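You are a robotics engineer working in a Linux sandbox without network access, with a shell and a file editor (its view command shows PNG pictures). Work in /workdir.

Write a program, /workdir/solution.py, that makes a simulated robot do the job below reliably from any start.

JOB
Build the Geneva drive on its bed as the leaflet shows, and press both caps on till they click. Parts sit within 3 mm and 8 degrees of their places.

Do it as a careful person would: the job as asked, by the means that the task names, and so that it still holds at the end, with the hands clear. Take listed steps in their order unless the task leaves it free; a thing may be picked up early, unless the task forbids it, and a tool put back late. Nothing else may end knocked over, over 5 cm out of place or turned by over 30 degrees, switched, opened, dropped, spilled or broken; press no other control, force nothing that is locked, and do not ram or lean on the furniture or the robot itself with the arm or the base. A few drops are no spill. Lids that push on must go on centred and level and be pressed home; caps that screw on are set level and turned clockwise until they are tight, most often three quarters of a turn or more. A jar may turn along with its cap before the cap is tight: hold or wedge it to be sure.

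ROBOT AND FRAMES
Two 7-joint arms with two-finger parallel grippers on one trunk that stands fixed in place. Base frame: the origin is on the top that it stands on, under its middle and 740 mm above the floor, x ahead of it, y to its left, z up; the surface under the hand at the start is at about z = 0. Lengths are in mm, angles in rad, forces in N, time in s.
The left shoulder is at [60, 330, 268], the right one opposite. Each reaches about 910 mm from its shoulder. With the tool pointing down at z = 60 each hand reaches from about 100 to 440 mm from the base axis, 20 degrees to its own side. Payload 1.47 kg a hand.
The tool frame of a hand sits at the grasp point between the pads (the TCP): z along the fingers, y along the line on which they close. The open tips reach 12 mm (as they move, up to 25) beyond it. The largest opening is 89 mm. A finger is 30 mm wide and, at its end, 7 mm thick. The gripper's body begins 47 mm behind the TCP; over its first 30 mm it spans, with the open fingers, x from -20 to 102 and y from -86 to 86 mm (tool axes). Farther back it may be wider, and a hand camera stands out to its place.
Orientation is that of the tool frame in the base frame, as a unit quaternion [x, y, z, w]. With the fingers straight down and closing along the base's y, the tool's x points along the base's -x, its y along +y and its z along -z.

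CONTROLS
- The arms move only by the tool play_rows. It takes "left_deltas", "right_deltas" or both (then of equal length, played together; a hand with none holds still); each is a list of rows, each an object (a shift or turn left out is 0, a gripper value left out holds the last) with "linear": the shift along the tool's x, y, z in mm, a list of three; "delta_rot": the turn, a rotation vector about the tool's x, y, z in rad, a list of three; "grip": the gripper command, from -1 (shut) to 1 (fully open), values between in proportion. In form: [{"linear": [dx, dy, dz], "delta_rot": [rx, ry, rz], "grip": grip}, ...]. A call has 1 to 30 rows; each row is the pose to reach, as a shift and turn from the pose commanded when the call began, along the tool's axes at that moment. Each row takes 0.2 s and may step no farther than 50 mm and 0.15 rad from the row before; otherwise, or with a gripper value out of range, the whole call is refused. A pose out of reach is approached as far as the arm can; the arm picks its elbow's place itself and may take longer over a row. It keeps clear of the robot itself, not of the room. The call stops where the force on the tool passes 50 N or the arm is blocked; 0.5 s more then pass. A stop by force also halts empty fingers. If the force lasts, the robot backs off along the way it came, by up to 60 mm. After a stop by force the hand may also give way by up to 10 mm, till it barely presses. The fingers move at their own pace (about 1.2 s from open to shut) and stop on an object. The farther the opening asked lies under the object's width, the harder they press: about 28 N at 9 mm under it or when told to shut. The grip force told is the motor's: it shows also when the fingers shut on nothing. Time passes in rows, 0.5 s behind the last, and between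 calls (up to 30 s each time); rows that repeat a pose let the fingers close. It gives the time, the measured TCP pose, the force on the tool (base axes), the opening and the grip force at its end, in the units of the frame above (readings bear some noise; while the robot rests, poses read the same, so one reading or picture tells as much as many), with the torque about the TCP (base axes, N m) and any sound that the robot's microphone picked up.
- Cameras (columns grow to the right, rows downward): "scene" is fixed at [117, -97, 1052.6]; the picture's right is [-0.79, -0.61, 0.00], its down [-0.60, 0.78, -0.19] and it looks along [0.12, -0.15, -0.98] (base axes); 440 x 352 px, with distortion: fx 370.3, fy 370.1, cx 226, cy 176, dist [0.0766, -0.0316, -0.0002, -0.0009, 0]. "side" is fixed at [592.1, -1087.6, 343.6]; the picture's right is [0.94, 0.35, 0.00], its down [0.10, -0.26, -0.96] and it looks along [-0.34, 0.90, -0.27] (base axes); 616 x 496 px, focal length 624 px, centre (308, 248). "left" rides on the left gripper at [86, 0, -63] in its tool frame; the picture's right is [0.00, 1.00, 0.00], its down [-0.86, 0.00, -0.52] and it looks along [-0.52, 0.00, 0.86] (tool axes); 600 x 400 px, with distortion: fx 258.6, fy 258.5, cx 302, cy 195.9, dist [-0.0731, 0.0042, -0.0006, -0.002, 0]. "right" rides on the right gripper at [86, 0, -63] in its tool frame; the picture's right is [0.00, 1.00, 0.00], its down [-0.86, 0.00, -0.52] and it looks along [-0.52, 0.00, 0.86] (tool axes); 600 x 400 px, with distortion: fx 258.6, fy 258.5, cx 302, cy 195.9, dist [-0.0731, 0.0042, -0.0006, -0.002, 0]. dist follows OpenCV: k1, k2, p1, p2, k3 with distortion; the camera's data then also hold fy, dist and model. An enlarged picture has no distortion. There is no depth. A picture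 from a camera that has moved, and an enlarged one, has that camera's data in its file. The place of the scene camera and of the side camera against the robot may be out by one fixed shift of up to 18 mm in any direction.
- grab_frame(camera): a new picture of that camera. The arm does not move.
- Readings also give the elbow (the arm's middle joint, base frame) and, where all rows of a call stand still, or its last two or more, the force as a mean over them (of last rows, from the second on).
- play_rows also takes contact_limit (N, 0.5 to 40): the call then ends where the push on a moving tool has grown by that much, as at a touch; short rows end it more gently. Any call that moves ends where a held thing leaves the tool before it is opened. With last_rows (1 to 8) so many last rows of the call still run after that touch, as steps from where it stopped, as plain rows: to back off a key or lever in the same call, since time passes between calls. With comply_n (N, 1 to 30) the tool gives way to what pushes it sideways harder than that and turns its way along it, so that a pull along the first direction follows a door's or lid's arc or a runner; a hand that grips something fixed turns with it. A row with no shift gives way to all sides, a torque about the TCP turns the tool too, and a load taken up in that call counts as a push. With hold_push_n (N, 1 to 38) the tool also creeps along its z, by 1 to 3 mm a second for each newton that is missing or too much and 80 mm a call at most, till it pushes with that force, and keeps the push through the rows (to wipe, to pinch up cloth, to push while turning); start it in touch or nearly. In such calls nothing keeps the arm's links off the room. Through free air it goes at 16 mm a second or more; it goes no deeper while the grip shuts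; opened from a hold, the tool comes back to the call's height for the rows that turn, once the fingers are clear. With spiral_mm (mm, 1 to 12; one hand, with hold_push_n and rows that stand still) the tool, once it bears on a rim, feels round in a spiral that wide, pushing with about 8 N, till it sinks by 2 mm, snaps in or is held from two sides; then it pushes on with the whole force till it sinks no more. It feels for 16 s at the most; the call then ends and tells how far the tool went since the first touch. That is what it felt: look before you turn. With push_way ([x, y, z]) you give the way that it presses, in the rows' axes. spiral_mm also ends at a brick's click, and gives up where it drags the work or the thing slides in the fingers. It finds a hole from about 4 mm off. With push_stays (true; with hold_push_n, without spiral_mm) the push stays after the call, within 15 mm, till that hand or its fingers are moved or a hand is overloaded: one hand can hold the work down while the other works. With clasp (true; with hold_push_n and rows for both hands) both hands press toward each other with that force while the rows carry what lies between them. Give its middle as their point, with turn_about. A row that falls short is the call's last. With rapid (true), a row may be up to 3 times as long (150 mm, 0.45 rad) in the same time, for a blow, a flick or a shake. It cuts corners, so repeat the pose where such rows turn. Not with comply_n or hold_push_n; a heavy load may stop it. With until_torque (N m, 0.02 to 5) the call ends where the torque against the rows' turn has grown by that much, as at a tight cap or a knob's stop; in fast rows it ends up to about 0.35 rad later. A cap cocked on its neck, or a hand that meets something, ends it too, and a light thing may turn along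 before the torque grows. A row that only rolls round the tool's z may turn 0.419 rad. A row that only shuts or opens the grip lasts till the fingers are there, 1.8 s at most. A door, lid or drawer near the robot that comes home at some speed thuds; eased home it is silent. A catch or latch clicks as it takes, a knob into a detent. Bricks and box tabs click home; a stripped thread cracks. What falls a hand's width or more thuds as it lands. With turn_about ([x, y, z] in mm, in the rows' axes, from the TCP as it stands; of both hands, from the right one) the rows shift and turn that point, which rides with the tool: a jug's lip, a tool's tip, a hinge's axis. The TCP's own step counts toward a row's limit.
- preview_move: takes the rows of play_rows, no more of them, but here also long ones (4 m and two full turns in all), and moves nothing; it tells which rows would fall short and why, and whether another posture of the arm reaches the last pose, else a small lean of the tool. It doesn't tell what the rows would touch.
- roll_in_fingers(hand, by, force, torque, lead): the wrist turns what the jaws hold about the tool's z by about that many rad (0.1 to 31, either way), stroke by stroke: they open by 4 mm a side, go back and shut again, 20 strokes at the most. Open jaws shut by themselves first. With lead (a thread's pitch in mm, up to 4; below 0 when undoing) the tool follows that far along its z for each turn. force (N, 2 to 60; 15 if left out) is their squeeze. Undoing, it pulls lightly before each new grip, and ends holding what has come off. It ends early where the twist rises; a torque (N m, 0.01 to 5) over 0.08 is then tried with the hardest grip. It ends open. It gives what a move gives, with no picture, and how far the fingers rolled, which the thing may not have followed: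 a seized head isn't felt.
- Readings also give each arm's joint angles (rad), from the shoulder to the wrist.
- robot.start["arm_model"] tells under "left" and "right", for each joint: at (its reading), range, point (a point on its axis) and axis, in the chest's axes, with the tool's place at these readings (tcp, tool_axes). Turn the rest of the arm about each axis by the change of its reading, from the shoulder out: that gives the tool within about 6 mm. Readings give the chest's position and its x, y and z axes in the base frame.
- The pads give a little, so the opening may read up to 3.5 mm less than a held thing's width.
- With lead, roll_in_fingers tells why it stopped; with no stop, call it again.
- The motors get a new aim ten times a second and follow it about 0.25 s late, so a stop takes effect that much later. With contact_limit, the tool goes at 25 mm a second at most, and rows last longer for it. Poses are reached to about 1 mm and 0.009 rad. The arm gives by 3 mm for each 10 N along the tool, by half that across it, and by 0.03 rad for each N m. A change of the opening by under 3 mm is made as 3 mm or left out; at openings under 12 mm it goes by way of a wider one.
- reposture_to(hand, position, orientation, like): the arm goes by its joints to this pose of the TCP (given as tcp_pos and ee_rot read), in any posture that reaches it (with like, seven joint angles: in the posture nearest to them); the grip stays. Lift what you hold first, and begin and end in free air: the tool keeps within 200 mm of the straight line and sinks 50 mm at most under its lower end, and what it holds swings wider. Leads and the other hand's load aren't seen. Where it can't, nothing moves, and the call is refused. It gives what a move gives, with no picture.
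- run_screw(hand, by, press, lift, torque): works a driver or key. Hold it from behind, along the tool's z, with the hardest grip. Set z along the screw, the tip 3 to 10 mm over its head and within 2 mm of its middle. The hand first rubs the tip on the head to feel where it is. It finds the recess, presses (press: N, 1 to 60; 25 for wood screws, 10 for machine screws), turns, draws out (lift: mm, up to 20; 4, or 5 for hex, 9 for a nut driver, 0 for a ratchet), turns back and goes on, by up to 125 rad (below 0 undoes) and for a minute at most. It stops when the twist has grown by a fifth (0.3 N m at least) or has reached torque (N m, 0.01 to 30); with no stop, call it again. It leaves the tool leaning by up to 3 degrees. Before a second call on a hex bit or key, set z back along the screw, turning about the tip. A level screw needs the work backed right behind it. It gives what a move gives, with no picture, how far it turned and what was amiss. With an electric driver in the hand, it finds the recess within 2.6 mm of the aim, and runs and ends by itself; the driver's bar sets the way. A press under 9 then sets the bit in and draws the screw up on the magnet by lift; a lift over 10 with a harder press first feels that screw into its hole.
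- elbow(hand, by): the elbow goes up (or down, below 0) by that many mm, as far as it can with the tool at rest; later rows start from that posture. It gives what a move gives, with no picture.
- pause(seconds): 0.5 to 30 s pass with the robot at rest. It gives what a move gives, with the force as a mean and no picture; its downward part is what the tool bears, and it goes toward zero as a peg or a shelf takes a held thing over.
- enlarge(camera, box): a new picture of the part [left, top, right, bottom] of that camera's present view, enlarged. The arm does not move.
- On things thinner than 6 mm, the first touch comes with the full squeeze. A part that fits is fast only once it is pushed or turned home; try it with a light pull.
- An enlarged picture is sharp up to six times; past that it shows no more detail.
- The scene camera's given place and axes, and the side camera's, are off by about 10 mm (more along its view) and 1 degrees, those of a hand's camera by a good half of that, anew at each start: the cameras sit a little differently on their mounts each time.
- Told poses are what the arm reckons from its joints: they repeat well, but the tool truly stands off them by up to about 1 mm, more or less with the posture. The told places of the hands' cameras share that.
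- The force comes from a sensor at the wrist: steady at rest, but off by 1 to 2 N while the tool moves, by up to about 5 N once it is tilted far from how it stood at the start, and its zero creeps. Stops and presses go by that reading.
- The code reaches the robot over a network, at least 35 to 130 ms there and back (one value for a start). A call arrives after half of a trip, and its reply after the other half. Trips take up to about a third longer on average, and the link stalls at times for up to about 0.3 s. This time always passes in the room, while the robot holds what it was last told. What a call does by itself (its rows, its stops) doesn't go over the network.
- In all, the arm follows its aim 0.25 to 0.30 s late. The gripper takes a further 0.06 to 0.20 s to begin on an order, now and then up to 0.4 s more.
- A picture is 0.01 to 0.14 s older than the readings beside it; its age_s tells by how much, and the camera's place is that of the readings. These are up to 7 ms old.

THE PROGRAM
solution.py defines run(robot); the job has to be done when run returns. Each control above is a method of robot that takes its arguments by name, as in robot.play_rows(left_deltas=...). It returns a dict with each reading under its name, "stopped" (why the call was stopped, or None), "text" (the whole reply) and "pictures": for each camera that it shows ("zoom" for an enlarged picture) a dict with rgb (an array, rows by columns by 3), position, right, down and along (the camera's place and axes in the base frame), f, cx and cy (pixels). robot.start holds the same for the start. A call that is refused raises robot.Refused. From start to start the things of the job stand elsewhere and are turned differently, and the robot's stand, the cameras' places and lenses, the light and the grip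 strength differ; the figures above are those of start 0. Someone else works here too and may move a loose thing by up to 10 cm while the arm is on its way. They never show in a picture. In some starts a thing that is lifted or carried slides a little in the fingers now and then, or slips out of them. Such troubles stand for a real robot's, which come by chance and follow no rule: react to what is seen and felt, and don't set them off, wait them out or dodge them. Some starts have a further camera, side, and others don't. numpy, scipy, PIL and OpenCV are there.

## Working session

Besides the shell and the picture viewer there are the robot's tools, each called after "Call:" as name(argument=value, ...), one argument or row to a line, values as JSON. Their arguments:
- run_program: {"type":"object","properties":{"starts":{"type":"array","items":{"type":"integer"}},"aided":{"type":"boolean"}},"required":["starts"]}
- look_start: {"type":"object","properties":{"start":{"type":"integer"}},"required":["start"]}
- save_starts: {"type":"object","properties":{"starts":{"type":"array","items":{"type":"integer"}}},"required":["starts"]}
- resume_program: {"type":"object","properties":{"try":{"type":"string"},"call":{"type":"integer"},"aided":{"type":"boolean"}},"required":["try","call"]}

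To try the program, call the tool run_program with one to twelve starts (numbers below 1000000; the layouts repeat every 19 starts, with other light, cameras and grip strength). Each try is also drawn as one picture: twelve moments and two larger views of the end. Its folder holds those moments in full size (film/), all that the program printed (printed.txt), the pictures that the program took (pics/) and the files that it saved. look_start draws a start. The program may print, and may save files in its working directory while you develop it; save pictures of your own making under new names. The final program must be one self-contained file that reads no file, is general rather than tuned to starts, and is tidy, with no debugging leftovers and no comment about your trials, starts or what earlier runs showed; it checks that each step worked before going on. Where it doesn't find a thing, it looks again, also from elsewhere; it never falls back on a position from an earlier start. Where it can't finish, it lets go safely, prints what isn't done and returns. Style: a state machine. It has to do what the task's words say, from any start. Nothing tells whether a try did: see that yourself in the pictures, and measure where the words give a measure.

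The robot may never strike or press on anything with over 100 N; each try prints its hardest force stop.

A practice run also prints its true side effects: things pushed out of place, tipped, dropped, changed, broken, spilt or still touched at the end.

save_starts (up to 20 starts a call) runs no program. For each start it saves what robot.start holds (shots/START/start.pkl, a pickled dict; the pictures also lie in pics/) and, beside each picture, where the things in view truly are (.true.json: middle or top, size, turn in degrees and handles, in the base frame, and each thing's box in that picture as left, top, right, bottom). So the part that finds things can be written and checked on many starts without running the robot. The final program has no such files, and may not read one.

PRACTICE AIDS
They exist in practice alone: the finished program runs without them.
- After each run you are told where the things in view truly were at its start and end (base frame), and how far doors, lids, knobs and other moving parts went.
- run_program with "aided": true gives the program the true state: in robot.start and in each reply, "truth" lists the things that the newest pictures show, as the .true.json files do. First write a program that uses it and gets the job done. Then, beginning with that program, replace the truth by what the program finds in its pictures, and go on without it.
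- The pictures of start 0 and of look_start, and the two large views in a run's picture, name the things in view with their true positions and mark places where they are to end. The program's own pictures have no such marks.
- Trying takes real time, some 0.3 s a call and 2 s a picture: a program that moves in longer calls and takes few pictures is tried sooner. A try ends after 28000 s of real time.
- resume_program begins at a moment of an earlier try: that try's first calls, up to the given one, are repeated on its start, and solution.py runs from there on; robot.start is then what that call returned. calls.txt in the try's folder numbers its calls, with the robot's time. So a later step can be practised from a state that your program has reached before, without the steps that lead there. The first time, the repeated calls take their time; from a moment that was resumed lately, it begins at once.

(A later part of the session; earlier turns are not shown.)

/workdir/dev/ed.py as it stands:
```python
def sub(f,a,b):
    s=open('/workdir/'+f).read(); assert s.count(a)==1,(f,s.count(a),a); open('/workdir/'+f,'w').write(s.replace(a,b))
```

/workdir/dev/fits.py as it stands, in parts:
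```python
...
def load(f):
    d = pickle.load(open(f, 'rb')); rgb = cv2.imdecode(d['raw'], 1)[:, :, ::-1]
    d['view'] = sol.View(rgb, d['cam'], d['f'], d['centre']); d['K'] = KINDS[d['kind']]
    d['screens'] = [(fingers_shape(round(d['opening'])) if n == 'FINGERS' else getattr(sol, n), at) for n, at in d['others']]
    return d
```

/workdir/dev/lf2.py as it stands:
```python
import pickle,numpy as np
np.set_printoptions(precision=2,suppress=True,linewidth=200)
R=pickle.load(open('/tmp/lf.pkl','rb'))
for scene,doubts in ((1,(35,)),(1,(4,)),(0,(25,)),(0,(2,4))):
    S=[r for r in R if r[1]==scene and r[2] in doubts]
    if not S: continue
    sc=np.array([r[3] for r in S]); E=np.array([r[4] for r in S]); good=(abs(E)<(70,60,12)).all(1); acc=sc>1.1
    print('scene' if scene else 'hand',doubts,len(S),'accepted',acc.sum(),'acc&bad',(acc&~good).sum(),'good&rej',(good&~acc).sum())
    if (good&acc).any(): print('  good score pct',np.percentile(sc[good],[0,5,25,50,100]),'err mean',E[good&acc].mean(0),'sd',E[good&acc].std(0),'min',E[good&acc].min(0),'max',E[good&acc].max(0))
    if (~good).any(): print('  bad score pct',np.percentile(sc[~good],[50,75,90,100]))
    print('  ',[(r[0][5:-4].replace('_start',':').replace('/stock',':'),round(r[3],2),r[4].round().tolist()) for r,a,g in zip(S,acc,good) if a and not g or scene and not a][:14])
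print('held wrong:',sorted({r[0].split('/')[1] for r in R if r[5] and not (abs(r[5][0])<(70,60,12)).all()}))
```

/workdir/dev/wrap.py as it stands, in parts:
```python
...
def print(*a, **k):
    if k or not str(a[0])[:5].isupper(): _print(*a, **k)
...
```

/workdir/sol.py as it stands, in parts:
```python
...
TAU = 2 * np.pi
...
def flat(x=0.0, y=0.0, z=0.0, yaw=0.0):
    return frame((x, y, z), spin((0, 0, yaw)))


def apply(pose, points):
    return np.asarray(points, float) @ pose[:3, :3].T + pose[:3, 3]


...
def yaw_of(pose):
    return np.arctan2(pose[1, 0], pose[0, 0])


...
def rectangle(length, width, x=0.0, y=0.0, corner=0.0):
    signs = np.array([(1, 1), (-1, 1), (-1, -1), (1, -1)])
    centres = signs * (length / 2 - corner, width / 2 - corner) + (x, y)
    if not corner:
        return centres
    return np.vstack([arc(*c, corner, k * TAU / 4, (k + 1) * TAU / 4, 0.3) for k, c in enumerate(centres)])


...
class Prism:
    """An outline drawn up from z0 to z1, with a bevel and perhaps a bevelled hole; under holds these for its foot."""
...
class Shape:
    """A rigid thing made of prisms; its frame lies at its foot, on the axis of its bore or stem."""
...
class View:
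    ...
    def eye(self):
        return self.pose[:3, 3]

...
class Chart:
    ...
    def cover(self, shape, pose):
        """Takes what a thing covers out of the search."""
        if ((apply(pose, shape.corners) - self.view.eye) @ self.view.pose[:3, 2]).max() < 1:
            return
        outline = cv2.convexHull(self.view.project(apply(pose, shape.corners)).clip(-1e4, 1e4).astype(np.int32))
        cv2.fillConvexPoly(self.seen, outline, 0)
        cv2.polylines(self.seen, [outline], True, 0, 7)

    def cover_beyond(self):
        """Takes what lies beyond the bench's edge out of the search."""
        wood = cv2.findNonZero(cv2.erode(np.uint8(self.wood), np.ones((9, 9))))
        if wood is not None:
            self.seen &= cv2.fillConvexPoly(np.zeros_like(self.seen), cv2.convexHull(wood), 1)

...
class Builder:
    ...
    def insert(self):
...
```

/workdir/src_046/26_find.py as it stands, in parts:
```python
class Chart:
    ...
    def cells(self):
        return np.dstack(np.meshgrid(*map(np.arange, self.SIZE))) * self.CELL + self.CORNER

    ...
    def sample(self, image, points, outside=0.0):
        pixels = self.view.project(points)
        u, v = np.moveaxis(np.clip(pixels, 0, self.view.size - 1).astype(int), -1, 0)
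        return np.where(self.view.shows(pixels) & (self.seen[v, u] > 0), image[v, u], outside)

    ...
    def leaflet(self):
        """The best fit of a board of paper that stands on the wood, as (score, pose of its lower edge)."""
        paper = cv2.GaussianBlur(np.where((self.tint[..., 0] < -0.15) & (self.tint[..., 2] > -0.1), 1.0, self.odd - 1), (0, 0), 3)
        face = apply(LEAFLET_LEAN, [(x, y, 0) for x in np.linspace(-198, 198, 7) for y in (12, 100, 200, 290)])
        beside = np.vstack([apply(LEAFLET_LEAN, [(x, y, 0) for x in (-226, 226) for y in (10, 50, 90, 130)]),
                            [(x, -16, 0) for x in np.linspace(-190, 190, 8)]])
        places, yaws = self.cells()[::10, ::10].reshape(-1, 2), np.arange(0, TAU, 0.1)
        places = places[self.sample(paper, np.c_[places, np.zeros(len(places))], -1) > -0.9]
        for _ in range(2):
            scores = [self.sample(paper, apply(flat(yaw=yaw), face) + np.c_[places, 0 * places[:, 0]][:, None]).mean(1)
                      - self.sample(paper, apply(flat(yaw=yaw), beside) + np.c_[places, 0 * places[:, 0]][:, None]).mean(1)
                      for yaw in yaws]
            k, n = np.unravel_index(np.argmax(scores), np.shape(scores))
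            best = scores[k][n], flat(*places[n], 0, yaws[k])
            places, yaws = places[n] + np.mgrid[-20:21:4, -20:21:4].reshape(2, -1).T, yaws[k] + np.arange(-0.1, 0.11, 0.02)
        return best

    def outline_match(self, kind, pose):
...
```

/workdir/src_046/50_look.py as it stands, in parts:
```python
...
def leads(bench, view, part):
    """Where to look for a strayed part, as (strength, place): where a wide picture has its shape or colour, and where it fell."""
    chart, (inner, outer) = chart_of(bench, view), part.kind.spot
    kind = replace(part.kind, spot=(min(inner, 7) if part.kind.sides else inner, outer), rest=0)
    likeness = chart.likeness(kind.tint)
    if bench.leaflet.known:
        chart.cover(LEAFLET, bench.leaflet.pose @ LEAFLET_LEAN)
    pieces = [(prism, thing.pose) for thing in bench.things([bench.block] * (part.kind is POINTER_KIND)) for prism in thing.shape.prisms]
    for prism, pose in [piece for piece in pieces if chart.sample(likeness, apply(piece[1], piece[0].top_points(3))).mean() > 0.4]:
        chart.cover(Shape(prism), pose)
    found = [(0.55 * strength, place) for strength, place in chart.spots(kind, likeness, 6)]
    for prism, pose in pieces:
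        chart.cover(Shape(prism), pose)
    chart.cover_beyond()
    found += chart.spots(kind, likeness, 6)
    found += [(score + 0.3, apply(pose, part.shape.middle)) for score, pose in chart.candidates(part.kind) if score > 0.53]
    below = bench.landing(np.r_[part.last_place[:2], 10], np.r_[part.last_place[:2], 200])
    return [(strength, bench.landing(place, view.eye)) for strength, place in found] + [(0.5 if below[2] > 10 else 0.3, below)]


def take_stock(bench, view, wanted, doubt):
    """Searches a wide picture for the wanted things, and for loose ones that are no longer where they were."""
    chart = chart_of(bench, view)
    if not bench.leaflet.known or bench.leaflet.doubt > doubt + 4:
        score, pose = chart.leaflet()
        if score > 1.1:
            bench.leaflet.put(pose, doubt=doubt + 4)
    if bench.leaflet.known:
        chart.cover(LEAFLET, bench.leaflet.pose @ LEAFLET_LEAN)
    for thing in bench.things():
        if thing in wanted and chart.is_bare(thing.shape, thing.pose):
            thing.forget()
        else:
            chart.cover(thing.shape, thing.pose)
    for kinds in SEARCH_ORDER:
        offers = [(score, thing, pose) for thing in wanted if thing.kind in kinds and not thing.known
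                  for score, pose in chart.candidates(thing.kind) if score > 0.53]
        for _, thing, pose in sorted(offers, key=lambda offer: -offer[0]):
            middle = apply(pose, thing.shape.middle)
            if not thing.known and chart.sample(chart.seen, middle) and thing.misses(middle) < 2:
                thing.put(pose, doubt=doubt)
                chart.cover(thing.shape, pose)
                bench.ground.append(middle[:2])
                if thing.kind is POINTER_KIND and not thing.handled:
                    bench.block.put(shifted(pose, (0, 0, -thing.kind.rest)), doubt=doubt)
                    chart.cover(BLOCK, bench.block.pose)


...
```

View /workdir/v/m.jpg

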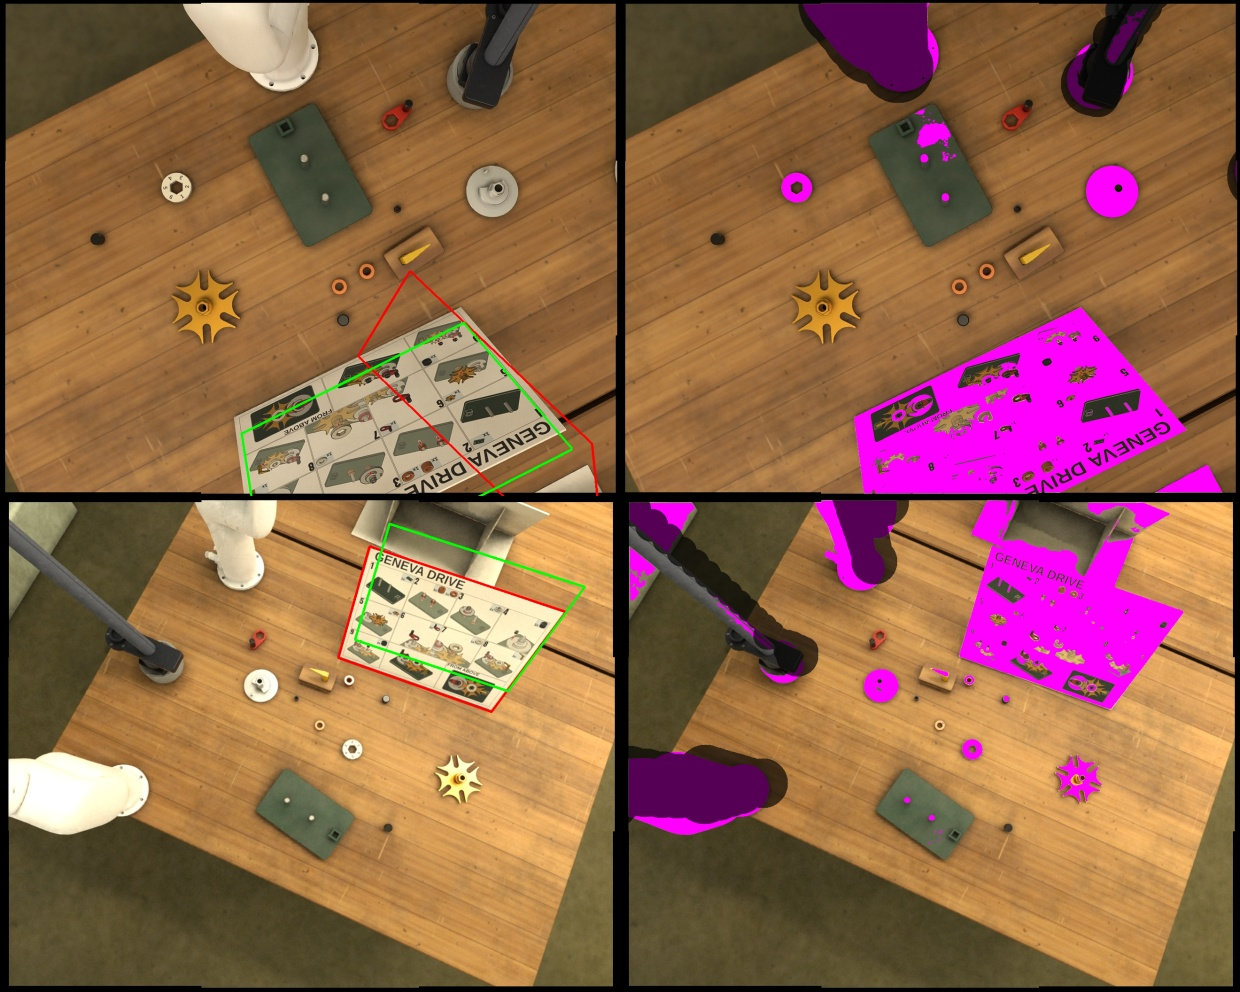

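```bash
cd /workdir; cp -r src src_049; cat dev/ed.py; cat > dev/e1.py <<'E'
from ed import sub
sub('src/26_find.py','''        places, yaws = self.cells()[::10, ::10].reshape(-1, 2), np.arange(0, TAU, 0.1)
        places = places[self.sample(paper, np.c_[places, np.zeros(len(places))], -1) > -0.9]
        for _ in range(2):
            scores = [self.sample(paper, apply(flat(yaw=yaw), face) + np.c_[places, 0 * places[:, 0]][:, None]).mean(1)
                      - self.sample(paper, apply(flat(yaw=yaw), beside) + np.c_[places, 0 * places[:, 0]][:, None]).mean(1)
                      for yaw in yaws]
            k, n = np.unravel_index(np.argmax(scores), np.shape(scores))
            best = scores[k][n], flat(*places[n], 0, yaws[k])
            places, yaws = places[n] + np.mgrid[-20:21:4, -20:21:4].reshape(2, -1).T, yaws[k] + np.arange(-0.1, 0.11, 0.02)
        return best
''','''
        def best(places, yaw):
            on, off = (self.sample(paper, apply(flat(yaw=yaw), points) + places[:, None]).mean(1) for points in (face, beside))
            return (on - off).max(), flat(*places[(on - off).argmax()], yaw)

        places, steps = self.cells()[::10, ::10].reshape(-1, 2) @ np.eye(2, 3), np.mgrid[-20:21:4, -20:21:4, :1].reshape(3, -1).T
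        places = places[self.sample(paper, places, -1) > -0.9]
        rough = sorted((best(places, yaw) for yaw in np.arange(0, TAU, 0.05) if len(places)), key=itemgetter(0))[-12:]
        return max((best(pose[:3, 3] + steps, yaw_of(pose) + turn) for _, pose in rough for turn in np.arange(-3, 4) * 0.015),
                   key=itemgetter(0), default=(0, None))
''')
sub('src/50_look.py','''    if not bench.leaflet.known or bench.leaflet.doubt > doubt + 4:
        score, pose = chart.leaflet()
        if score > 1.1:
''','''    if not bench.leaflet.known or bench.leaflet.doubt > doubt + 20:
        score, pose = chart.leaflet()
        if score > (1.45 if bench.leaflet.known else 1.2):
''')
E
python3 dev/e1.py; cat build.sh; ./build.sh; time timeout 570 python3 dev/lf.py; python3 dev/lf2.py
```

```text
def sub(f,a,b):
    s=open('/workdir/'+f).read(); assert s.count(a)==1,(f,s.count(a),a); open('/workdir/'+f,'w').write(s.replace(a,b))
#!/bin/sh
cd /workdir; cat src/*.py > solution.py; cp solution.py sol.py
613
scene (35,) 95 accepted 95 acc&bad 1 good&rej 0
  good score pct [1.48 1.63 1.71 1.8  1.96] err mean [  2.53 -18.8    0.1 ] sd [14.86 12.77  0.96] min [-29.03 -50.75  -1.9 ] max [35.76 17.25  4.27]
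  bad score pct [1.87 1.87 1.87 1.87]
   [('036:150:001', np.float32(1.87), [-29.0, -64.0, -1.0])]
scene (4,) 98 accepted 98 acc&bad 1 good&rej 0
  good score pct [1.49 1.63 1.72 1.81 1.96] err mean [ -0.37 -22.08   0.02] sd [6.28 2.54 0.52] min [-11.91 -30.12  -1.15] max [ 13.95 -16.41   1.49]
  bad score pct [1.88 1.88 1.88 1.88]
   [('049:305:211', np.float32(1.88), [72.0, -101.0, 12.0])]
hand (25,) 38 accepted 23 acc&bad 4 good&rej 1
  good score pct [1.04 1.12 1.16 1.24 1.82] err mean [ -8.6  -22.46  -0.34] sd [20.51  8.59  1.04] min [-61.02 -37.61  -2.16] max [27.93 -1.83  2.29]
  bad score pct [0.89 1.07 1.14 1.32]
   [('049:305:215', np.float32(1.17), [18.0, -107.0, 10.0]), ('049:305:214', np.float32(1.12), [-9.0, 79.0, -168.0]), ('028:55:030', np.float32(1.32), [-378.0, 442.0, -145.0]), ('028:55:029', np.float32(1.11), [-95.0, -31.0, -2.0])]
hand (2, 4) 381 accepted 96 acc&bad 30 good&rej 54
  good score pct [0.71 0.79 1.01 1.12 1.72] err mean [ -6.2  -22.49  -0.59] sd [19.22  2.76  2.14] min [-67.81 -34.93  -9.19] max [ 33.28 -15.92   3.13]
  bad score pct [0.81 0.9  1.22 1.53]
   [('049:305:213', np.float32(1.32), [24.0, -112.0, 7.0]), ('049:305:212', np.float32(1.37), [43.0, -103.0, 10.0]), ('049:305:200', np.float32(1.38), [35.0, 325.0, 3.0]), ('049:305:184', np.float32(1.23), [-233.0, -75.0, -27.0]), ('049:305:071', np.float32(1.27), [-216.0, 141.0, -84.0]), ('043:176:149', np.float32(1.22), [-84.0, -29.0, -13.0]), ('043:176:136', np.float32(1.22), [-84.0, -29.0, -12.0]), ('043:176:037', np.float32(1.23), [-84.0, -29.0, -13.0]), ('028:55:167', np.float32(1.11), [-287.0, 90.0, -53.0]), ('028:51:243', np.float32(1.25), [-72.0, -20.0, -2.0]), ('028:51:236', np.float32(1.24), [-72.0, -20.0, -2.0]), ('028:50:069', np.float32(1.2), [-80.0, -22.0, -12.0]), ('028:49:163',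 np.float32(1.52), [-118.0, 480.0, -173.0]), ('028:49:162', np.float32(1.12), [-111.0, -14.0, -5.0])]
held wrong: ['024_start44', '028_start42', '028_start45', '036_start150', '041_start158', '049_start305']
real	3m20.158s
user	6m11.879s
sys	0m12.453s
```

```bash
cd /workdir; python3 - <<'E'
import sys; sys.path.insert(0,'dev')
from ed import sub
sub('src/50_look.py','(1.45 if bench.leaflet.known else 1.2)','(1.4 if bench.leaflet.known else 1.2)')
E
./build.sh; grep -n "^BED" -A4 src/15_parts.py; time timeout 575 python3 dev/ld.py '0[34]*' | cut -c1-170 | tail -70; cp /tmp/leads.pkl /tmp/leads_old34.pkl
```

```text
29:BED = Shape(Prism(rectangle(212, 130, corner=10), 3, 14.2),
30-            Prism(circle(6, CRANK_POST), 15, 76, 1.8), Prism(circle(6, STAR_POST), 15, 76, 1.8),
31-            Prism(rectangle(24, 24, SOCKET, corner=1.5), 15, 30, 0.8, rectangle(12.6, 12.6, SOCKET), 1.4))
32-SHORT_COLLAR, TALL_COLLAR = collar(8), collar(17)
33-CRANK = Shape(Prism(circle(44), 0, 8, 0.8), Prism(lock_outline(), 8, 19, 0.8), Prism(circle(3, -35), 8, 20, 1.0),
195 pictures; visible 167
best false pct [0.41 0.5  0.71 0.8  0.86]
true pct [0.   0.   0.5  0.76 1.  ]
033:128:048 crank wheel H 1 [ -44. -157.   21.] 0.51| 0.51[-116 -144]
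033:128:049 crank wheel H 1 [ -44. -157.   21.] 0.38| 
033:128:051 crank wheel H 1 [ -44. -157.   21.] 0.42| 
035:136:028 tall collar H 1 [ 358. -717.   13.] 0.40| 0.42[ 362 -708] 0.50[ 357 -235]
041:147:093 dial H 0 [509. -76.  25.] 0.00| 0.41[  24 -284] 0.74[  24 -284] 0.50[ 321 -354]
041:147:094 dial H 1 [509. -76.  25.] 0.00| 0.43[ 422 -423] 0.42[ 286 -409] 0.41[ 326 -470]
041:147:095 dial S 1 [509. -76.  25.] 0.72| 0.74[536 500] 0.74[ -36 -318] 0.71[314 202]
041:147:116 dial H 1 [509. -76.  25.] 0.00| 0.46[ -12 -358] 0.37[ 356 -850] 0.36[-12 318]
041:147:117 dial H 1 [509. -76.  25.] 0.76| 0.78[-30 356]
041:147:118 dial H 1 [509. -76.  25.] 0.00| 0.46[-10 350] 0.40[ 314 -266] 0.38[ -22 -312]
043:176:038 short collar H 1 [ 315. -159.   75.] 0.50| 0.48[218 584]
043:176:039 short collar H 1 [ 315. -159.   75.] 0.50| 0.50[334 472]
043:185:118 pointer H 1 [ 389. -129.    6.] 0.36| 
049:305:081 short collar H 1 [ 332. -274.   19.] 0.32| 0.50[ 327 -310]
049:305:082 short collar H 1 [ 332. -274.   19.] 0.34| 0.43[ 577 -336] 0.50[ 327 -310]
049:305:083 short collar H 1 [ 332. -274.   19.] 0.50| 0.72[490  94] 0.66[486 176] 0.49[484 208]
049:305:084 short collar S 1 [ 332. -274.   19.] 0.28| 0.34[514 208] 0.63[514 208] 0.37[456 108]
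049:305:086 short collar H 0 [ 332. -274.   19.] 0.00| 0.45[590 -90] 0.42[292  61] 0.33[277  42]
049:305:088 short collar H 0 [ 332. -274.   19.] 0.00| 0.38[484  42] 0.33[242 570] 0.30[266 546]
049:305:089 short collar H 0 [ 332. -274.   19.] 0.00| 0.34[724 612] 0.31[266 546] 0.30[462 348]
049:305:090 short collar H 1 [ 332. -274.   19.] 0.00| 0.44[328 -18] 0.41[532  92] 0.38[278  23]
049:305:121 short collar H 1 [ 332. -274.   19.] 0.00| 0.47[532  92] 0.43[328 -18] 0.38[274  27]
049:305:130 short collar H 0 [ 332. -274.   19.] 0.00| 0.45[292  59] 0.45[ 575 -329] 0.43[274  37]
049:305:131 short collar H 1 [ 332. -274.   19.] 0.38| 0.36[620 342] 0.62[472 134] 0.44[530 150]
049:305:132 short collar S 1 [ 332. -274.   19.] 0.28| 0.35[514 208] 0.63[514 208] 0.36[456 108]
049:305:134 short collar H 0 [ 332. -274.   19.] 0.00| 0.43[292  63] 0.41[588 -88] 0.35[278  44]
049:305:136 short collar H 0 [ 332. -274.   19.] 0.00| 0.40[484  42] 0.31[548 172] 0.30[638 194]
049:305:137 short collar H 0 [ 332. -274.   19.] 0.00| 0.37[724 614] 0.31[242 568] 0.31[260 552]
049:305:201 short collar S 1 [ 332. -274.   19.] 0.28| 0.34[474  80] 0.62[474  80] 0.32[ 538 -158]
049:305:203 short collar H 0 [ 332. -274.   19.] 0.00| 0.46[238 -72] 0.44[ 224 -102] 0.38[ 598 -112]
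049:305:204 short collar H 1 [ 332. -274.   19.] 0.00| 0.30[503 333]
049:310:043 handle H 0 [108. -47.  20.] 0.00| 0.46[132 -74] 0.83[132 -74] 0.30[ 101 -110]
real	1m50.177s
user	3m4.599s
sys	0m5.995s
```

```bash
cd /workdir; timeout 280 python3 dev/ld.py '02[489]*' | head -3; cp /tmp/leads.pkl /tmp/leads_old2.pkl; python3 - <<'E'
import sys; sys.path.insert(0,'dev')
from ed import sub
sub('src/50_look.py','''    for prism, pose in pieces:
        chart.cover(Shape(prism), pose)
    chart.cover_beyond()''','''    for prism, pose in [piece for piece in pieces if piece[0] is not PLATE]:
        chart.cover(Shape(prism), pose)
    chart.cover_beyond()''')
sub('src/15_parts.py','''BED = Shape(Prism(rectangle(212, 130, corner=10), 3, 14.2),
            Prism(''','''PLATE = Prism(rectangle(212, 130, corner=10), 3, 14.2)
BED = Shape(PLATE, Prism(''')
E
./build.sh; timeout 280 python3 dev/ld.py '0[34]*' | head -3;  cp /tmp/leads.pkl /tmp/leads_new34.pkl
```

```text
294 pictures; visible 249
best false pct [0.45 0.5  0.71 0.86 1.12]
true pct [0.   0.   0.19 0.41 0.79]
195 pictures; visible 167
best false pct [0.42 0.51 0.73 0.8  0.86]
true pct [0.   0.   0.5  0.81 1.  ]
```

```bash
cd /workdir; timeout 500 python3 dev/ld.py '02[489]*' | head -3; cp /tmp/leads.pkl /tmp/leads_new2.pkl; python3 - <<'E'
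import pickle,numpy as np
for k in ('34','2'):
    O={r[0]:r for r in pickle.load(open(f'/tmp/leads_old{k}.pkl','rb'))}
    for r in pickle.load(open(f'/tmp/leads_new{k}.pkl','rb')):
        o=O.get(r[0])
        if not o: continue
        g=lambda r,w:max([s for s,ok,_,_ in r[6] if ok==w],default=0)
        new=[(round(float(s),2),q[:3].round().tolist()) for s,ok,_,q in r[6] if not ok and s>0.3 and not any(np.linalg.norm(q-q2)<12 and s<s2+0.1 for s2,_,_,q2 in o[6])]
        if abs(g(r,1)-g(o,1))>0.05 or new: print(r[0][5:-4],r[1],f'true {g(o,1):.2f}->{g(r,1):.2f}',new[:3])
E
```

```text
294 pictures; visible 249
best false pct [0.48 0.52 0.75 0.85 1.12]
true pct [0.   0.   0.19 0.43 0.79]
033_start113/wide102 cap true 1.05->1.05 [(0.38, [511.0, 52.0, 13.0])]
033_start114/wide045 roller true 0.97->0.97 [(0.47, [422.0, -270.0, 15.0]), (0.4, [338.0, -213.0, 14.0]), (0.4, [388.0, -246.0, 13.0])]
033_start114/wide108 cap true 0.84->0.84 [(0.48, [429.0, -303.0, 12.0]), (0.36, [409.0, -330.0, 11.0])]
033_start121/wide101 cap true 0.75->0.84 [(0.34, [555.0, -8.0, 12.0])]
033_start121/wide108 cap true 0.89->0.89 [(0.38, [538.0, -176.0, 14.0])]
033_start123/wide108 cap true 1.00->1.00 [(0.73, [402.0, -239.0, 11.0]), (0.71, [375.0, -258.0, 10.0]), (0.36, [515.0, -148.0, 10.0])]
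033_start128/wide053 crank wheel true 0.91->0.91 [(0.44, [334.0, -296.0, 18.0])]
034_start114/wide126 cap true 0.96->0.96 [(0.45, [425.0, -272.0, 12.0]), (0.34, [348.0, -216.0, 13.0]), (0.32, [403.0, -256.0, 12.0])]
034_start114/wide133 cap true 1.03->1.03 [(0.53, [424.0, -271.0, 11.0]), (0.44, [341.0, -213.0, 13.0]), (0.41, [390.0, -246.0, 11.0])]
034_start126/wide048 roller true 1.07->1.07 [(0.48, [455.0, -274.0, 13.0]), (0.4, [333.0, -175.0, 13.0]), (0.39, [429.0, -251.0, 14.0])]
035_start136/wide070 roller true 1.08->1.08 [(0.39, [359.0, -306.0, 15.0]), (0.35, [341.0, -288.0, 15.0])]
036_start147/wide079 dial true 1.18->1.18 [(0.4, [402.0, -357.0, 13.0])]
036_start153/wide048 roller true 0.98->0.98 [(0.42, [483.0, -326.0, 12.0]), (0.4, [452.0, -365.0, 12.0]), (0.36, [468.0, -346.0, 13.0])]
041_start133/wide046 roller true 1.02->1.02 [(0.44, [422.0, -270.0, 15.0]), (0.36, [391.0, -248.0, 14.0])]
041_start147/wide094 dial true 0.00->0.00 [(0.78, [422.0, -423.0, 17.0]), (0.75, [327.0, -471.0, 16.0]), (0.7, [294.0, -425.0, 17.0])]
041_start147/wide118 dial true 0.00->0.00 [(0.72, [316.0, -267.0, 19.0]), (0.68, [241.0, -300.0, 18.0])]
041_start157/wide120 cap true 1.03->1.03 [(0.51, [412.0, -299.0, 11.0]), (0.37, [426.0, -282.0, 10.0]), (0.32, [442.0, -260.0, 10.0])]
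041_start158/wide044 roller true 1.01->1.01 [(0.5, [352.0, -171.0, 14.0]), (0.48, [275.0, -100.0, 13.0]), (0.42, [335.0, -154.0, 13.0])]
041_start164/wide078 dial true 0.73->0.87 []
041_start164/wide083 dial true 0.73->0.86 []
041_start164/wide084 dial true 0.84->0.96 [(0.55, [357.0, -355.0, 18.0])]
041_start164/wide120 cap true 1.02->1.02 [(0.36, [251.0, -285.0, 17.0])]
042_start172/wide073 dial true 1.18->1.18 [(0.36, [404.0, -423.0, 12.0])]
042_start172/wide080 dial true 0.94->0.94 [(0.35, [404.0, -423.0, 12.0])]
042_start173/wide087 dial true 0.96->0.96 [(0.78, [240.0, -211.0, 18.0])]
042_start173/wide094 dial true 1.18->1.18 [(0.77, [240.0, -211.0, 18.0])]
043_start176/wide030 short collar true 0.50->0.60 []
043_start177/wide106 cap true 0.95->1.00 []
043_start177/wide119 cap true 1.07->1.07 [(0.51, [357.0, -175.0, 12.0]), (0.44, [329.0, -148.0, 12.0]), (0.43, [291.0, -110.0, 12.0])]
043_start177/wide126 cap true 0.87->0.87 [(0.36, [363.0, -187.0, 12.0]), (0.34, [352.0, -169.0, 14.0]), (0.3, [336.0, -152.0, 14.0])]
043_start177/wide133 cap true 1.05->1.05 [(0.34, [363.0, -187.0, 12.0]), (0.32, [352.0, -169.0, 14.0])]
043_start185/wide054 roller true 0.98->0.98 [(0.42, [342.0, -257.0, 13.0]), (0.37, [369.0, -298.0, 12.0]), (0.36, [354.0, -273.0, 13.0])]
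043_start185/wide090 dial true 1.18->1.18 [(0.4, [402.0, -357.0, 13.0])]
045_start176/wide012 short collar true 0.50->0.61 []
049_start305/wide081 short collar true 0.32->0.59 []
049_start305/wide082 short collar true 0.34->0.61 []
049_start305/wide084 short collar true 0.28->0.50 []
049_start305/wide131 short collar true 0.38->0.61 []
049_start305/wide132 short collar true 0.28->0.50 []
049_start305/wide201 short collar true 0.28->0.50 []
049_start318/wide050 cap true 1.02->1.02 [(0.39, [347.0, -265.0, 13.0]), (0.35, [414.0, -380.0, 12.0]), (0.3, [366.0, -298.0, 13.0])]
049_start318/wide057 cap true 0.83->0.83 [(0.35, [350.0, -267.0, 16.0])]
049_start318/wide070 cap true 0.98->0.98 [(0.33, [350.0, -267.0, 16.0])]
024_start33/wide062 roller true 1.01->1.01 [(0.72, [332.0, -246.0, 10.0]), (0.71, [244.0, -291.0, 15.0]), (0.65, [303.0, -255.0, 14.0])]
024_start33/wide098 dial true 1.19->1.19 [(0.8, [241.0, -316.0, 19.0]), (0.79, [431.0, -417.0, 20.0])]
024_start38/wide056 roller true 1.00->1.00 [(0.52, [420.0, -270.0, 14.0]), (0.44, [339.0, -213.0, 13.0]), (0.44, [391.0, -249.0, 15.0])]
024_start38/wide062 roller true 0.97->0.97 [(0.35, [428.0, -277.0, 14.0]), (0.31, [361.0, -228.0, 15.0])]
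024_start38/wide069 roller true 1.02->1.02 [(0.73, [425.0, -273.0, 12.0]), (0.67, [340.0, -212.0, 13.0]), (0.64, [409.0, -261.0, 12.0])]
024_start38/wide166 cap true 1.06->1.06 [(0.52, [351.0, -218.0, 14.0]), (0.48, [434.0, -281.0, 12.0]), (0.46, [414.0, -263.0, 14.0])]
024_start38/wide173 cap true 0.86->0.86 [(0.73, [219.0, -354.0, 15.0]), (0.68, [240.0, -328.0, 13.0]), (0.55, [254.0, -310.0, 13.0])]
024_start38/wide193 cap true 1.02->1.02 [(0.53, [431.0, -297.0, 12.0])]
024_start39/wide060 roller true 0.99->0.99 [(0.74, [386.0, -236.0, 11.0]), (0.61, [372.0, -247.0, 14.0]), (0.6, [353.0, -269.0, 13.0])]
024_start39/wide075 roller true 0.50->0.50 [(0.63, [380.0, -241.0, 13.0]), (0.6, [262.0, -375.0, 14.0]), (0.57, [367.0, -254.0, 13.0])]
024_start41/wide054 crank wheel true 1.05->1.05 [(0.36, [338.0, -134.0, 17.0])]
024_start41/wide082 star wheel true 0.50->0.55 []
024_start43/wide065 roller true 1.05->1.05 [(0.46, [237.0, -167.0, 13.0]), (0.36, [248.0, -151.0, 13.0])]
024_start44/wide109 cap true 0.28->0.28 [(0.48, [357.0, -176.0, 12.0]), (0.47, [288.0, -107.0, 13.0]), (0.41, [312.0, -131.0, 12.0])]
024_start44/wide110 cap true 0.48->0.48 [(0.36, [278.0, -100.0, 12.0]), (0.33, [350.0, -169.0, 14.0])]
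024_start44/wide111 cap true 0.00->0.00 [(0.31, [361.0, -191.0, 14.0])]
024_start44/wide112 cap true 0.00->0.00 [(0.7, [127.0, -241.0, 11.0]), (0.64, [145.0, -222.0, 10.0]), (0.55, [161.0, -204.0, 10.0])]
024_start44/wide153 cap true 0.33->0.33 [(0.45, [290.0, -112.0, 12.0]), (0.41, [359.0, -177.0, 12.0]), (0.41, [338.0, -157.0, 13.0])]
024_start46/wide050 roller true 0.95->0.95 [(0.33, [548.0, -63.0, 14.0])]
024_start46/wide057 roller true 1.02->1.02 [(0.75, [404.0, -64.0, 11.0]), (0.74, [588.0, -64.0, 14.0]), (0.74, [455.0, -64.0, 11.0])]
024_start47/wide079 dial true 1.17->1.17 [(0.33, [419.0, -224.0, 11.0]), (0.3, [447.0, -202.0, 10.0])]
024_start47/wide104 cap true 0.98->0.98 [(0.33, [403.0, -238.0, 11.0])]
028_start40/wide058 roller true 0.00->0.00 [(0.4, [438.0, -270.0, 15.0]), (0.38, [326.0, -133.0, 13.0]), (0.38, [413.0, -240.0, 15.0])]
028_start40/wide059 roller true 0.00->0.00 [(0.65, [227.0, -191.0, 15.0]), (0.63, [302.0, -132.0, 13.0]), (0.58, [287.0, -144.0, 13.0])]
028_start40/wide061 roller true 0.00->0.00 [(0.34, [222.0, -223.0, 14.0])]
028_start40/wide066 roller true 0.00->0.00 [(0.65, [227.0, -191.0, 15.0]), (0.61, [304.0, -130.0, 13.0]), (0.56, [287.0, -144.0, 13.0])]
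028_start42/wide057 roller true 0.00->0.00 [(0.53, [279.0, 72.0, 14.0]), (0.49, [283.0, -13.0, 14.0]), (0.49, [281.0, 26.0, 14.0])]
028_start42/wide064 roller true 0.77->0.77 [(0.32, [478.0, -28.0, 14.0]), (0.3, [445.0, -31.0, 15.0])]
028_start42/wide069 roller true 1.10->1.10 [(0.69, [287.0, -34.0, 12.0]), (0.39, [442.0, -33.0, 19.0]), (0.32, [323.0, -38.0, 14.0])]
028_start45/wide147 cap true 1.10->1.10 [(0.31, [556.0, -170.0, 13.0])]
028_start45/wide160 cap true 0.00->0.00 [(0.49, [552.0, 21.0, 12.0]), (0.43, [552.0, -20.0, 12.0]), (0.36, [557.0, -114.0, 13.0])]
028_start45/wide172 cap true 0.00->0.00 [(0.31, [454.0, -179.0, 16.0])]
028_start45/wide173 cap true 0.60->0.60 [(0.33, [448.0, -179.0, 15.0])]
028_start45/wide190 cap true 0.00->0.00 [(0.51, [431.0, 39.0, 13.0]), (0.5, [535.0, 42.0, 12.0])]
028_start45/wide203 cap true 0.00->0.00 [(0.32, [556.0, -117.0, 13.0])]
028_start45/wide240 cap true 0.00->0.00 [(0.6, [537.0, 43.0, 11.0])]
028_start45/wide241 cap true 0.00->0.00 [(0.59, [437.0, 41.0, 13.0])]
028_start48/wide148 cap true 0.00->0.00 [(0.33, [467.0, 65.0, 15.0]), (0.31, [481.0, 100.0, 14.0])]
028_start48/wide163 cap true 1.02->1.02 [(0.68, [527.0, 229.0, 13.0]), (0.66, [467.0, 62.0, 12.0]), (0.63, [481.0, 99.0, 12.0])]
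028_start49/wide105 dial true 0.50->0.55 [(0.76, [639.0, 22.0, 16.0]), (0.71, [626.0, 124.0, 15.0]), (0.54, [639.0, 91.0, 16.0])]
028_start49/wide109 dial true 0.50->0.50 [(0.85, [538.0, 136.0, 14.0]), (0.76, [626.0, 122.0, 14.0])]
028_start49/wide124 dial true 0.50->0.50 [(0.77, [641.0, 23.0, 17.0]), (0.71, [631.0, 125.0, 14.0]), (0.57, [641.0, 88.0, 17.0])]
028_start49/wide132 dial true 0.50->0.50 [(0.84, [529.0, 117.0, 21.0]), (0.75, [624.0, -65.0, 20.0])]
028_start49/wide134 dial true 0.50->0.50 [(0.8, [639.0, -50.0, 16.0]), (0.76, [531.0, -55.0, 15.0])]
028_start49/wide141 dial true 0.50->0.50 [(0.82, [531.0, 115.0, 21.0]), (0.76, [625.0, -65.0, 21.0])]
028_start49/wide170 dial true 0.50->0.50 [(0.84, [638.0, 136.0, 15.0]), (0.72, [516.0, -19.0, 20.0])]
028_start49/wide231 cap true 0.85->0.91 []
028_start50/wide117 handle true 0.80->0.93 []
028_start51/wide154 cap true 0.42->0.42 [(0.35, [282.0, -110.0, 13.0])]
028_start51/wide187 cap true 0.50->0.50 [(0.46, [372.0, -330.0, 10.0]), (0.39, [352.0, -346.0, 10.0])]
028_start51/wide188 cap true 0.00->0.00 [(0.56, [213.0, -175.0, 10.0]), (0.55, [272.0, -115.0, 11.0]), (0.51, [253.0, -135.0, 11.0])]
028_start51/wide254 cap true 1.05->1.05 [(0.39, [288.0, -111.0, 13.0])]
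028_start51/wide291 cap true 1.09->1.09 [(0.58, [231.0, -155.0, 13.0]), (0.49, [216.0, -171.0, 12.0])]
028_start55/wide019 short collar true 0.50->0.56 []
028_start55/wide122 short collar true 0.38->0.50 []
028_start55/wide159 short collar true 0.38->0.46 []
029_start101/wide110 cap true 0.61->0.70 [(0.48, [357.0, -178.0, 13.0]), (0.33, [339.0, -159.0, 12.0]), (0.31, [323.0, -143.0, 12.0])]
029_start101/wide129 cap true 1.03->1.03 [(0.73, [233.0, -132.0, 11.0]), (0.72, [141.0, -226.0, 12.0]), (0.65, [157.0, -210.0, 12.0])]
029_start105/wide046 roller true 0.99->0.99 [(0.78, [483.0, 104.0, 12.0]), (0.77, [468.0, 61.0, 12.0]), (0.75, [529.0, 232.0, 13.0])]
```

```bash
cd /workdir; python3 - <<'E'
import sys; sys.path.insert(0,'dev')
from ed import sub
sub('src/50_look.py','''    for prism, pose in [piece for piece in pieces if piece[0] is not PLATE]:
        chart.cover(Shape(prism), pose)
''','''    for prism, pose in pieces:
        if prism is not PLATE or sum(kind.tint[:2]) < 0:    # the plate's shade and gloss pass for black and pale parts only
            chart.cover(Shape(prism), pose)
''')
E
./build.sh; sed -n 175,380p src/40_bench.py
```

```text
    """Tells which poses an arm can take without touching anything."""

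    def __init__(self, arm, other, fixtures, things, spare):
        self.arm, self.linkage, self.spare = arm, arm.linkage, spare
        self.solid = np.vstack([fixtures, arm.linkage.column, *things])
        self.tall = np.vstack([fixtures, *(balls[balls[:, 2] > 30][::7] for balls in things)])
        # The robot keeps a hand well away from the other arm and from its own arm's foot.
        self.guarded = np.vstack([self.solid, other.balls(STOWED) + (0, 0, 0, 70), arm.linkage.column + (0, 0, 0, 8),
                                  (*arm.linkage.shoulder[:2], 55, 82)])

    def gap(self, tool, opening, held=None):
        """The least distance from the hand, and what it holds, to anything else."""
        bodies = [(hand_shape(round(opening)), tool, self.guarded)] + ([(held.shape, tool @ held.local, self.solid)] if held else [])
        return min(min(gap_to_boxes(shape, pose, balls), shape.lowest(pose)) for shape, pose, balls in bodies)

    def reaches(self, tool):
        """Whether the arm gets there, and its links stay clear."""
        if any(norm(pose[:3, 3] - tool[:3, 3]) < 20 and norm(rotvec(inv(pose) @ tool)) < 0.15 for pose in self.arm.barred):
            return False
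        joints = self.linkage.posture(tool)
        if joints is None:
            return False
        links = self.linkage.balls(joints)
        return gap_between(links, self.tall) >= 5 and (links[:, 2] - links[:, 3]).min() >= 35

    def reaches_easily(self, tool):
        """Whether it does so with some reach to spare, both inward and outward."""
        outward = unit((tool[:3, 3] - self.linkage.shoulder) * (1, 1, 0))
        return all(self.reaches(shifted(tool, shift * outward)) for shift in (0, self.spare, -self.spare / 3))

    def bend(self, tool):
        """How far the wrist is bent at a pose in reach; a straight one moves jerkily and may turn over."""
        return abs(self.linkage.posture(tool)[5])

    def rate(self, tool, opening, above):
        """How good a pose is to come down to from the one above; None if it won't do."""
        wrist = abs(self.linkage.polar(tool)[3])
        if wrist > 2.7 or self.gap(tool, opening) < 0.5 or not (self.reaches_easily(tool) and self.reaches_easily(above)):
            return None
        gap = min(self.gap(tool + share * (above - tool), opening) for share in (0.1, 0.3, 0.6, 1))
        return min(gap, 9) - 0.6 * wrist ** 2 - 25 * max(0.5 - self.bend(tool), 0) if gap > 0.5 else None

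    def routes(self, goal, opening, held=None):
        """Lists of poses that lead clear of everything from the arm's place to the goal; with a load, the lowest first."""
        here = self.arm.pose
        ends = [(pose[:3, 3], self.gap(pose, opening, held) - 0.5, self.reaches(pose)) for pose in (here, goal)]

        def passable(pose):
            near = [end for end in ends if norm(pose[:3, 3] - end[0]) < 100]
            return (self.gap(pose, opening, held) >= min([8] + [end[1] for end in near])
                    and (self.reaches(pose) or not all(end[2] for end in near)))

        ways = detours(self.arm.polar(), self.linkage.polar(goal))
        for stations in sorted(ways, key=lambda way: way[0][2]) if held else ways:
            poses = self.arm.swing(*stations)
            if all(map(passable, poses[2::4])) and all(map(passable, poses)):
                yield poses


def detours(start, end):
    """Lists of polar stations that lead to the end: the direct way first, then higher, nearer in, or at random."""
    low, chance = max(start[2], end[2]), np.random.default_rng(0)
    ways = [[np.r_[at[0], min(at[1], farthest), height, at[3:]] for at in (start, end)]
            for height in [low, low + 50, low + 100] + [z for z in (250, 340, 420) if z > low + 120]
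            for farthest in [1000] + [limit for limit in (560, 440, 320) if limit < max(start[1], end[1])]]
    yield from ([first, last, end] for first, last in ways)
    for first, last in ways * 20:
        between = first + (last - first) * np.sort(chance.uniform(-0.2, 1.2, (2, 7)), axis=0).clip(0, 1)
        between[:, :2] = np.maximum(chance.normal(between[:, :2], (0.15, 50)), (-np.inf, 100))
        yield from ([first, *between, last, end], [*between, end])


# ------------------------------------------------------------------ choosing a grasp

TILTS = ((0,), (0.2, -0.2), (0.37, -0.37), (0.55, -0.5), (0.72, -0.58), (0.9,))
PICKS = (-0.5, -0.3, -0.13, 0, 0.3, 0.6, 0.9)       # the tool's tilts for taking a part that lies over
STEEPEST = (-0.55, 1.1)                             # and the most that it tilts to stand it up


def grasp_pose(grip, yaw, tilt):
    """The tool in a part's frame, with the fingers' lowest corner just above the grip's low end."""
    side = -1 if tilt < 0 else 1
    lead = min(15 * np.cos(tilt), max(3.5, 0.15 * (grip.high - grip.low) / max(abs(np.tan(tilt)), 1e-6)))
    corner = np.array([grip.x - side * lead * np.cos(yaw), -side * lead * np.sin(yaw), grip.low + 1.5])
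    axes = pointing_down(yaw, tilt)
    return frame(corner - axes @ (-15 * side, 0, tip_reach(grip.width)), axes)


def pressing_pose(room, top, yaw):
    """The most upright tool pose in reach that has the lowest part of the shut fingertips on a point, or None."""
    tools = [frame(top, pointing_down(yaw, tilt)) @ flat(14 * np.sign(tilt), 0, -tip_reach(0)) for level in TILTS for tilt in level]
    return next((tool for tool in tools if room.reaches(tool) and room.gap(tool, 0) > 0), None)


def ascent(tool, rise, upward=3.0):
    """Poses that raise the tool by rise: straight up at first, then back along the fingers."""
    low = shifted(tool, (0, 0, min(upward, rise)))
    return straight(tool, low, 6) + straight(low, shifted(low, tool[:3, 2] * max(rise - upward, 0) / tool[2, 2]), 16)


def twins(kind, pose):
    """All the poses in which a part looks as it does in the given one."""
    return [pose @ flat(yaw=yaw) for yaw in np.arange(0, TAU - 0.01, kind.period or TAU / 24)]


def nearest_twin(kind, pose, other):
    """Of the poses in which a part looks as it does in the given one, the nearest to the other."""
    turn = yaw_of(inv(pose) @ other)
    return pose @ flat(yaw=turn - (wrap(turn, kind.period) if kind.period else 0))


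def stance_for(part, rotation, grasp, opening):
    """A held part's pose, turned so, as low over the origin as it and the hand can go."""
    pose = part.shape.standing(rotation)
    return shifted(pose, (0, 0, max(1 - hand_shape(round(opening)).lowest(pose @ grasp), 0)))


def lying_ways(part, play):
    """Grasps on a part that lies over, with stances to leave it in, as (merit, grip, grasp, stance).

    Best is to stand it up; next, to turn it part of the way; last, to take it as it lies to where there is more room.
    """
    kind, floor = part.kind, part.shape.lowest(part.pose)
    holds = [(grip, flip[:3, :3]) for grip in kind.grips for flip in kind.flips] + [(grip, spin((TAU / 4, 0, 0))) for grip in kind.pinches]
    for (grip, base, yaw), pick in product([(*hold, yaw) for hold in holds for yaw in hold[0].yaws], PICKS):
        ahead, aside, up = part.pose[2, :3] @ base @ spin((0, 0, yaw))
        tilt = wrap(np.arctan2(-ahead, up) - 0.3) + 0.3 + pick
        axes, end = base @ pointing_down(yaw, tilt), np.clip(tilt, *STEEPEST)
        short = abs(tilt - end)
        aims = [(60, part.pose[:3, :3]), (3 * short + (10 + 20 * short) * (short > kind.steady), pointing_down(yaw, end) @ axes.T)]
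        for along, deep in product((-12, -11, -8, -4, 0, 4, 8, 11, 12), (2.5, 3.5, 5, 7)) if abs(aside) < 0.72 else ():
            grasp = frame(grip.middle - axes @ (along, 0, tip_reach(grip.width) - deep), axes)
            if fingers_shape(grip.width).lowest(part.pose @ grasp) > floor + 1.2:
                for cost, rotation in aims[:1 + (grip in kind.grips)]:
                    stance = stance_for(part, rotation, grasp, grip.width + play)
                    if part.shape.lowest(stance) < 2.5:
                        yield round(min(15 - abs(along), 1.5 * deep, 7) - 10 * abs(aside) - cost), grip, grasp, stance


@dataclass
class Plan:
    """An arm, its grasp in the part's frame, and the pose in which the part is to be left."""

    arm: Arm
    grip: Grip
    grasp: np.ndarray
    opening: float
    goal: np.ndarray
    final: bool = False     # else the part is only set down where it can be taken anew


def best_goal(room, start, goals, grasp, opening, cruise):
    """The best of the goals to take a part to from its start, as (merit, goal), or None."""
    rated = [(room.rate(goal @ grasp, opening, shifted(goal @ grasp, (0, 0, cruise - goal[2, 3]))), goal) for goal in goals]
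    return max(((merit - 0.02 * norm((goal - start)[:3, 3]) - 0.5 * norm(rotvec(goal @ inv(start))), goal)
                for merit, goal in rated if merit is not None), key=itemgetter(0), default=None)


class Planner:
    """Finds a way for one of the arms, the first if it can, to move a part; a tight plan keeps less clearance."""

    def __init__(self, bench, part, arms, tight=False):
        self.bench, self.part = bench, part
        self.play = 5.0 if tight else 11.0      # how much wider than the part the jaws open
        self.rooms = [(bench.room(arm, [part], leeway=3.0 * tight), bench.room(arm, without=[part])) for arm in arms]

    def best(self, choice, ways):
        """The best plan for an arm among some (grip, grasp, goals), or None."""
        (here, there), part = self.rooms[choice], self.part
        picks = [(here.rate(part.pose @ grasp, grip.width + self.play, self.bench.way_up(part, grasp)[-1]), grip, grasp, goals)
                 for grip, grasp, goals in ways if (part.pose @ grasp)[2, 2] < -0.5]
        plans = []
        for merit, grip, grasp, goals in sorted((pick for pick in picks if pick[0] is not None), key=lambda pick: -pick[0]):
            end = best_goal(there, part.pose, goals, grasp, grip.width + self.play, self.bench.cruise)
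            if end:
                plans.append((merit + end[0], Plan(here.arm, grip, grasp, grip.width + self.play, end[1])))
            if len(plans) * len(goals) >= 16:
                break
        return max(plans, key=itemgetter(0))[1] if plans else None

    def to(self, goals):
        """Plans to take the part to one of the goals, the least tilted first."""
        for level, choice in sorted(np.ndindex(len(TILTS), len(self.rooms)), key=lambda pair: pair[0] + 1.5 * pair[1]):
            for grip in self.part.kind.grips:
                yield self.best(choice, [(grip, grasp_pose(grip, yaw, tilt), goals) for tilt in TILTS[level] for yaw in grip.yaws])

    def upright(self, places):
        """Plans to take a part that lies over to one of the places, and stand it up there if that can be done."""
        ways = sorted(lying_ways(self.part, self.play), key=lambda way: -way[0])
        for _, group in groupby(ways, key=itemgetter(0)):
            group = [(grip, grasp, [place @ stance for place in places]) for _, grip, grasp, stance in group]
            for choice in range(len(self.rooms)):
                yield self.best(choice, group)

    def plan(self):
        """Straight to the part's home if that can be done, else to a better place on the bench."""
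        part = self.part
        for plan in filter(None, self.to(twins(part.kind, part.nominal if part.threaded else part.home))):
            return replace(plan, final=True)
        places = [] if part.threaded else self.bench.free_places(part)
        return next(filter(None, self.to(places) if part.pose[2, 2] > 0.75 else self.upright(places)), None)
```

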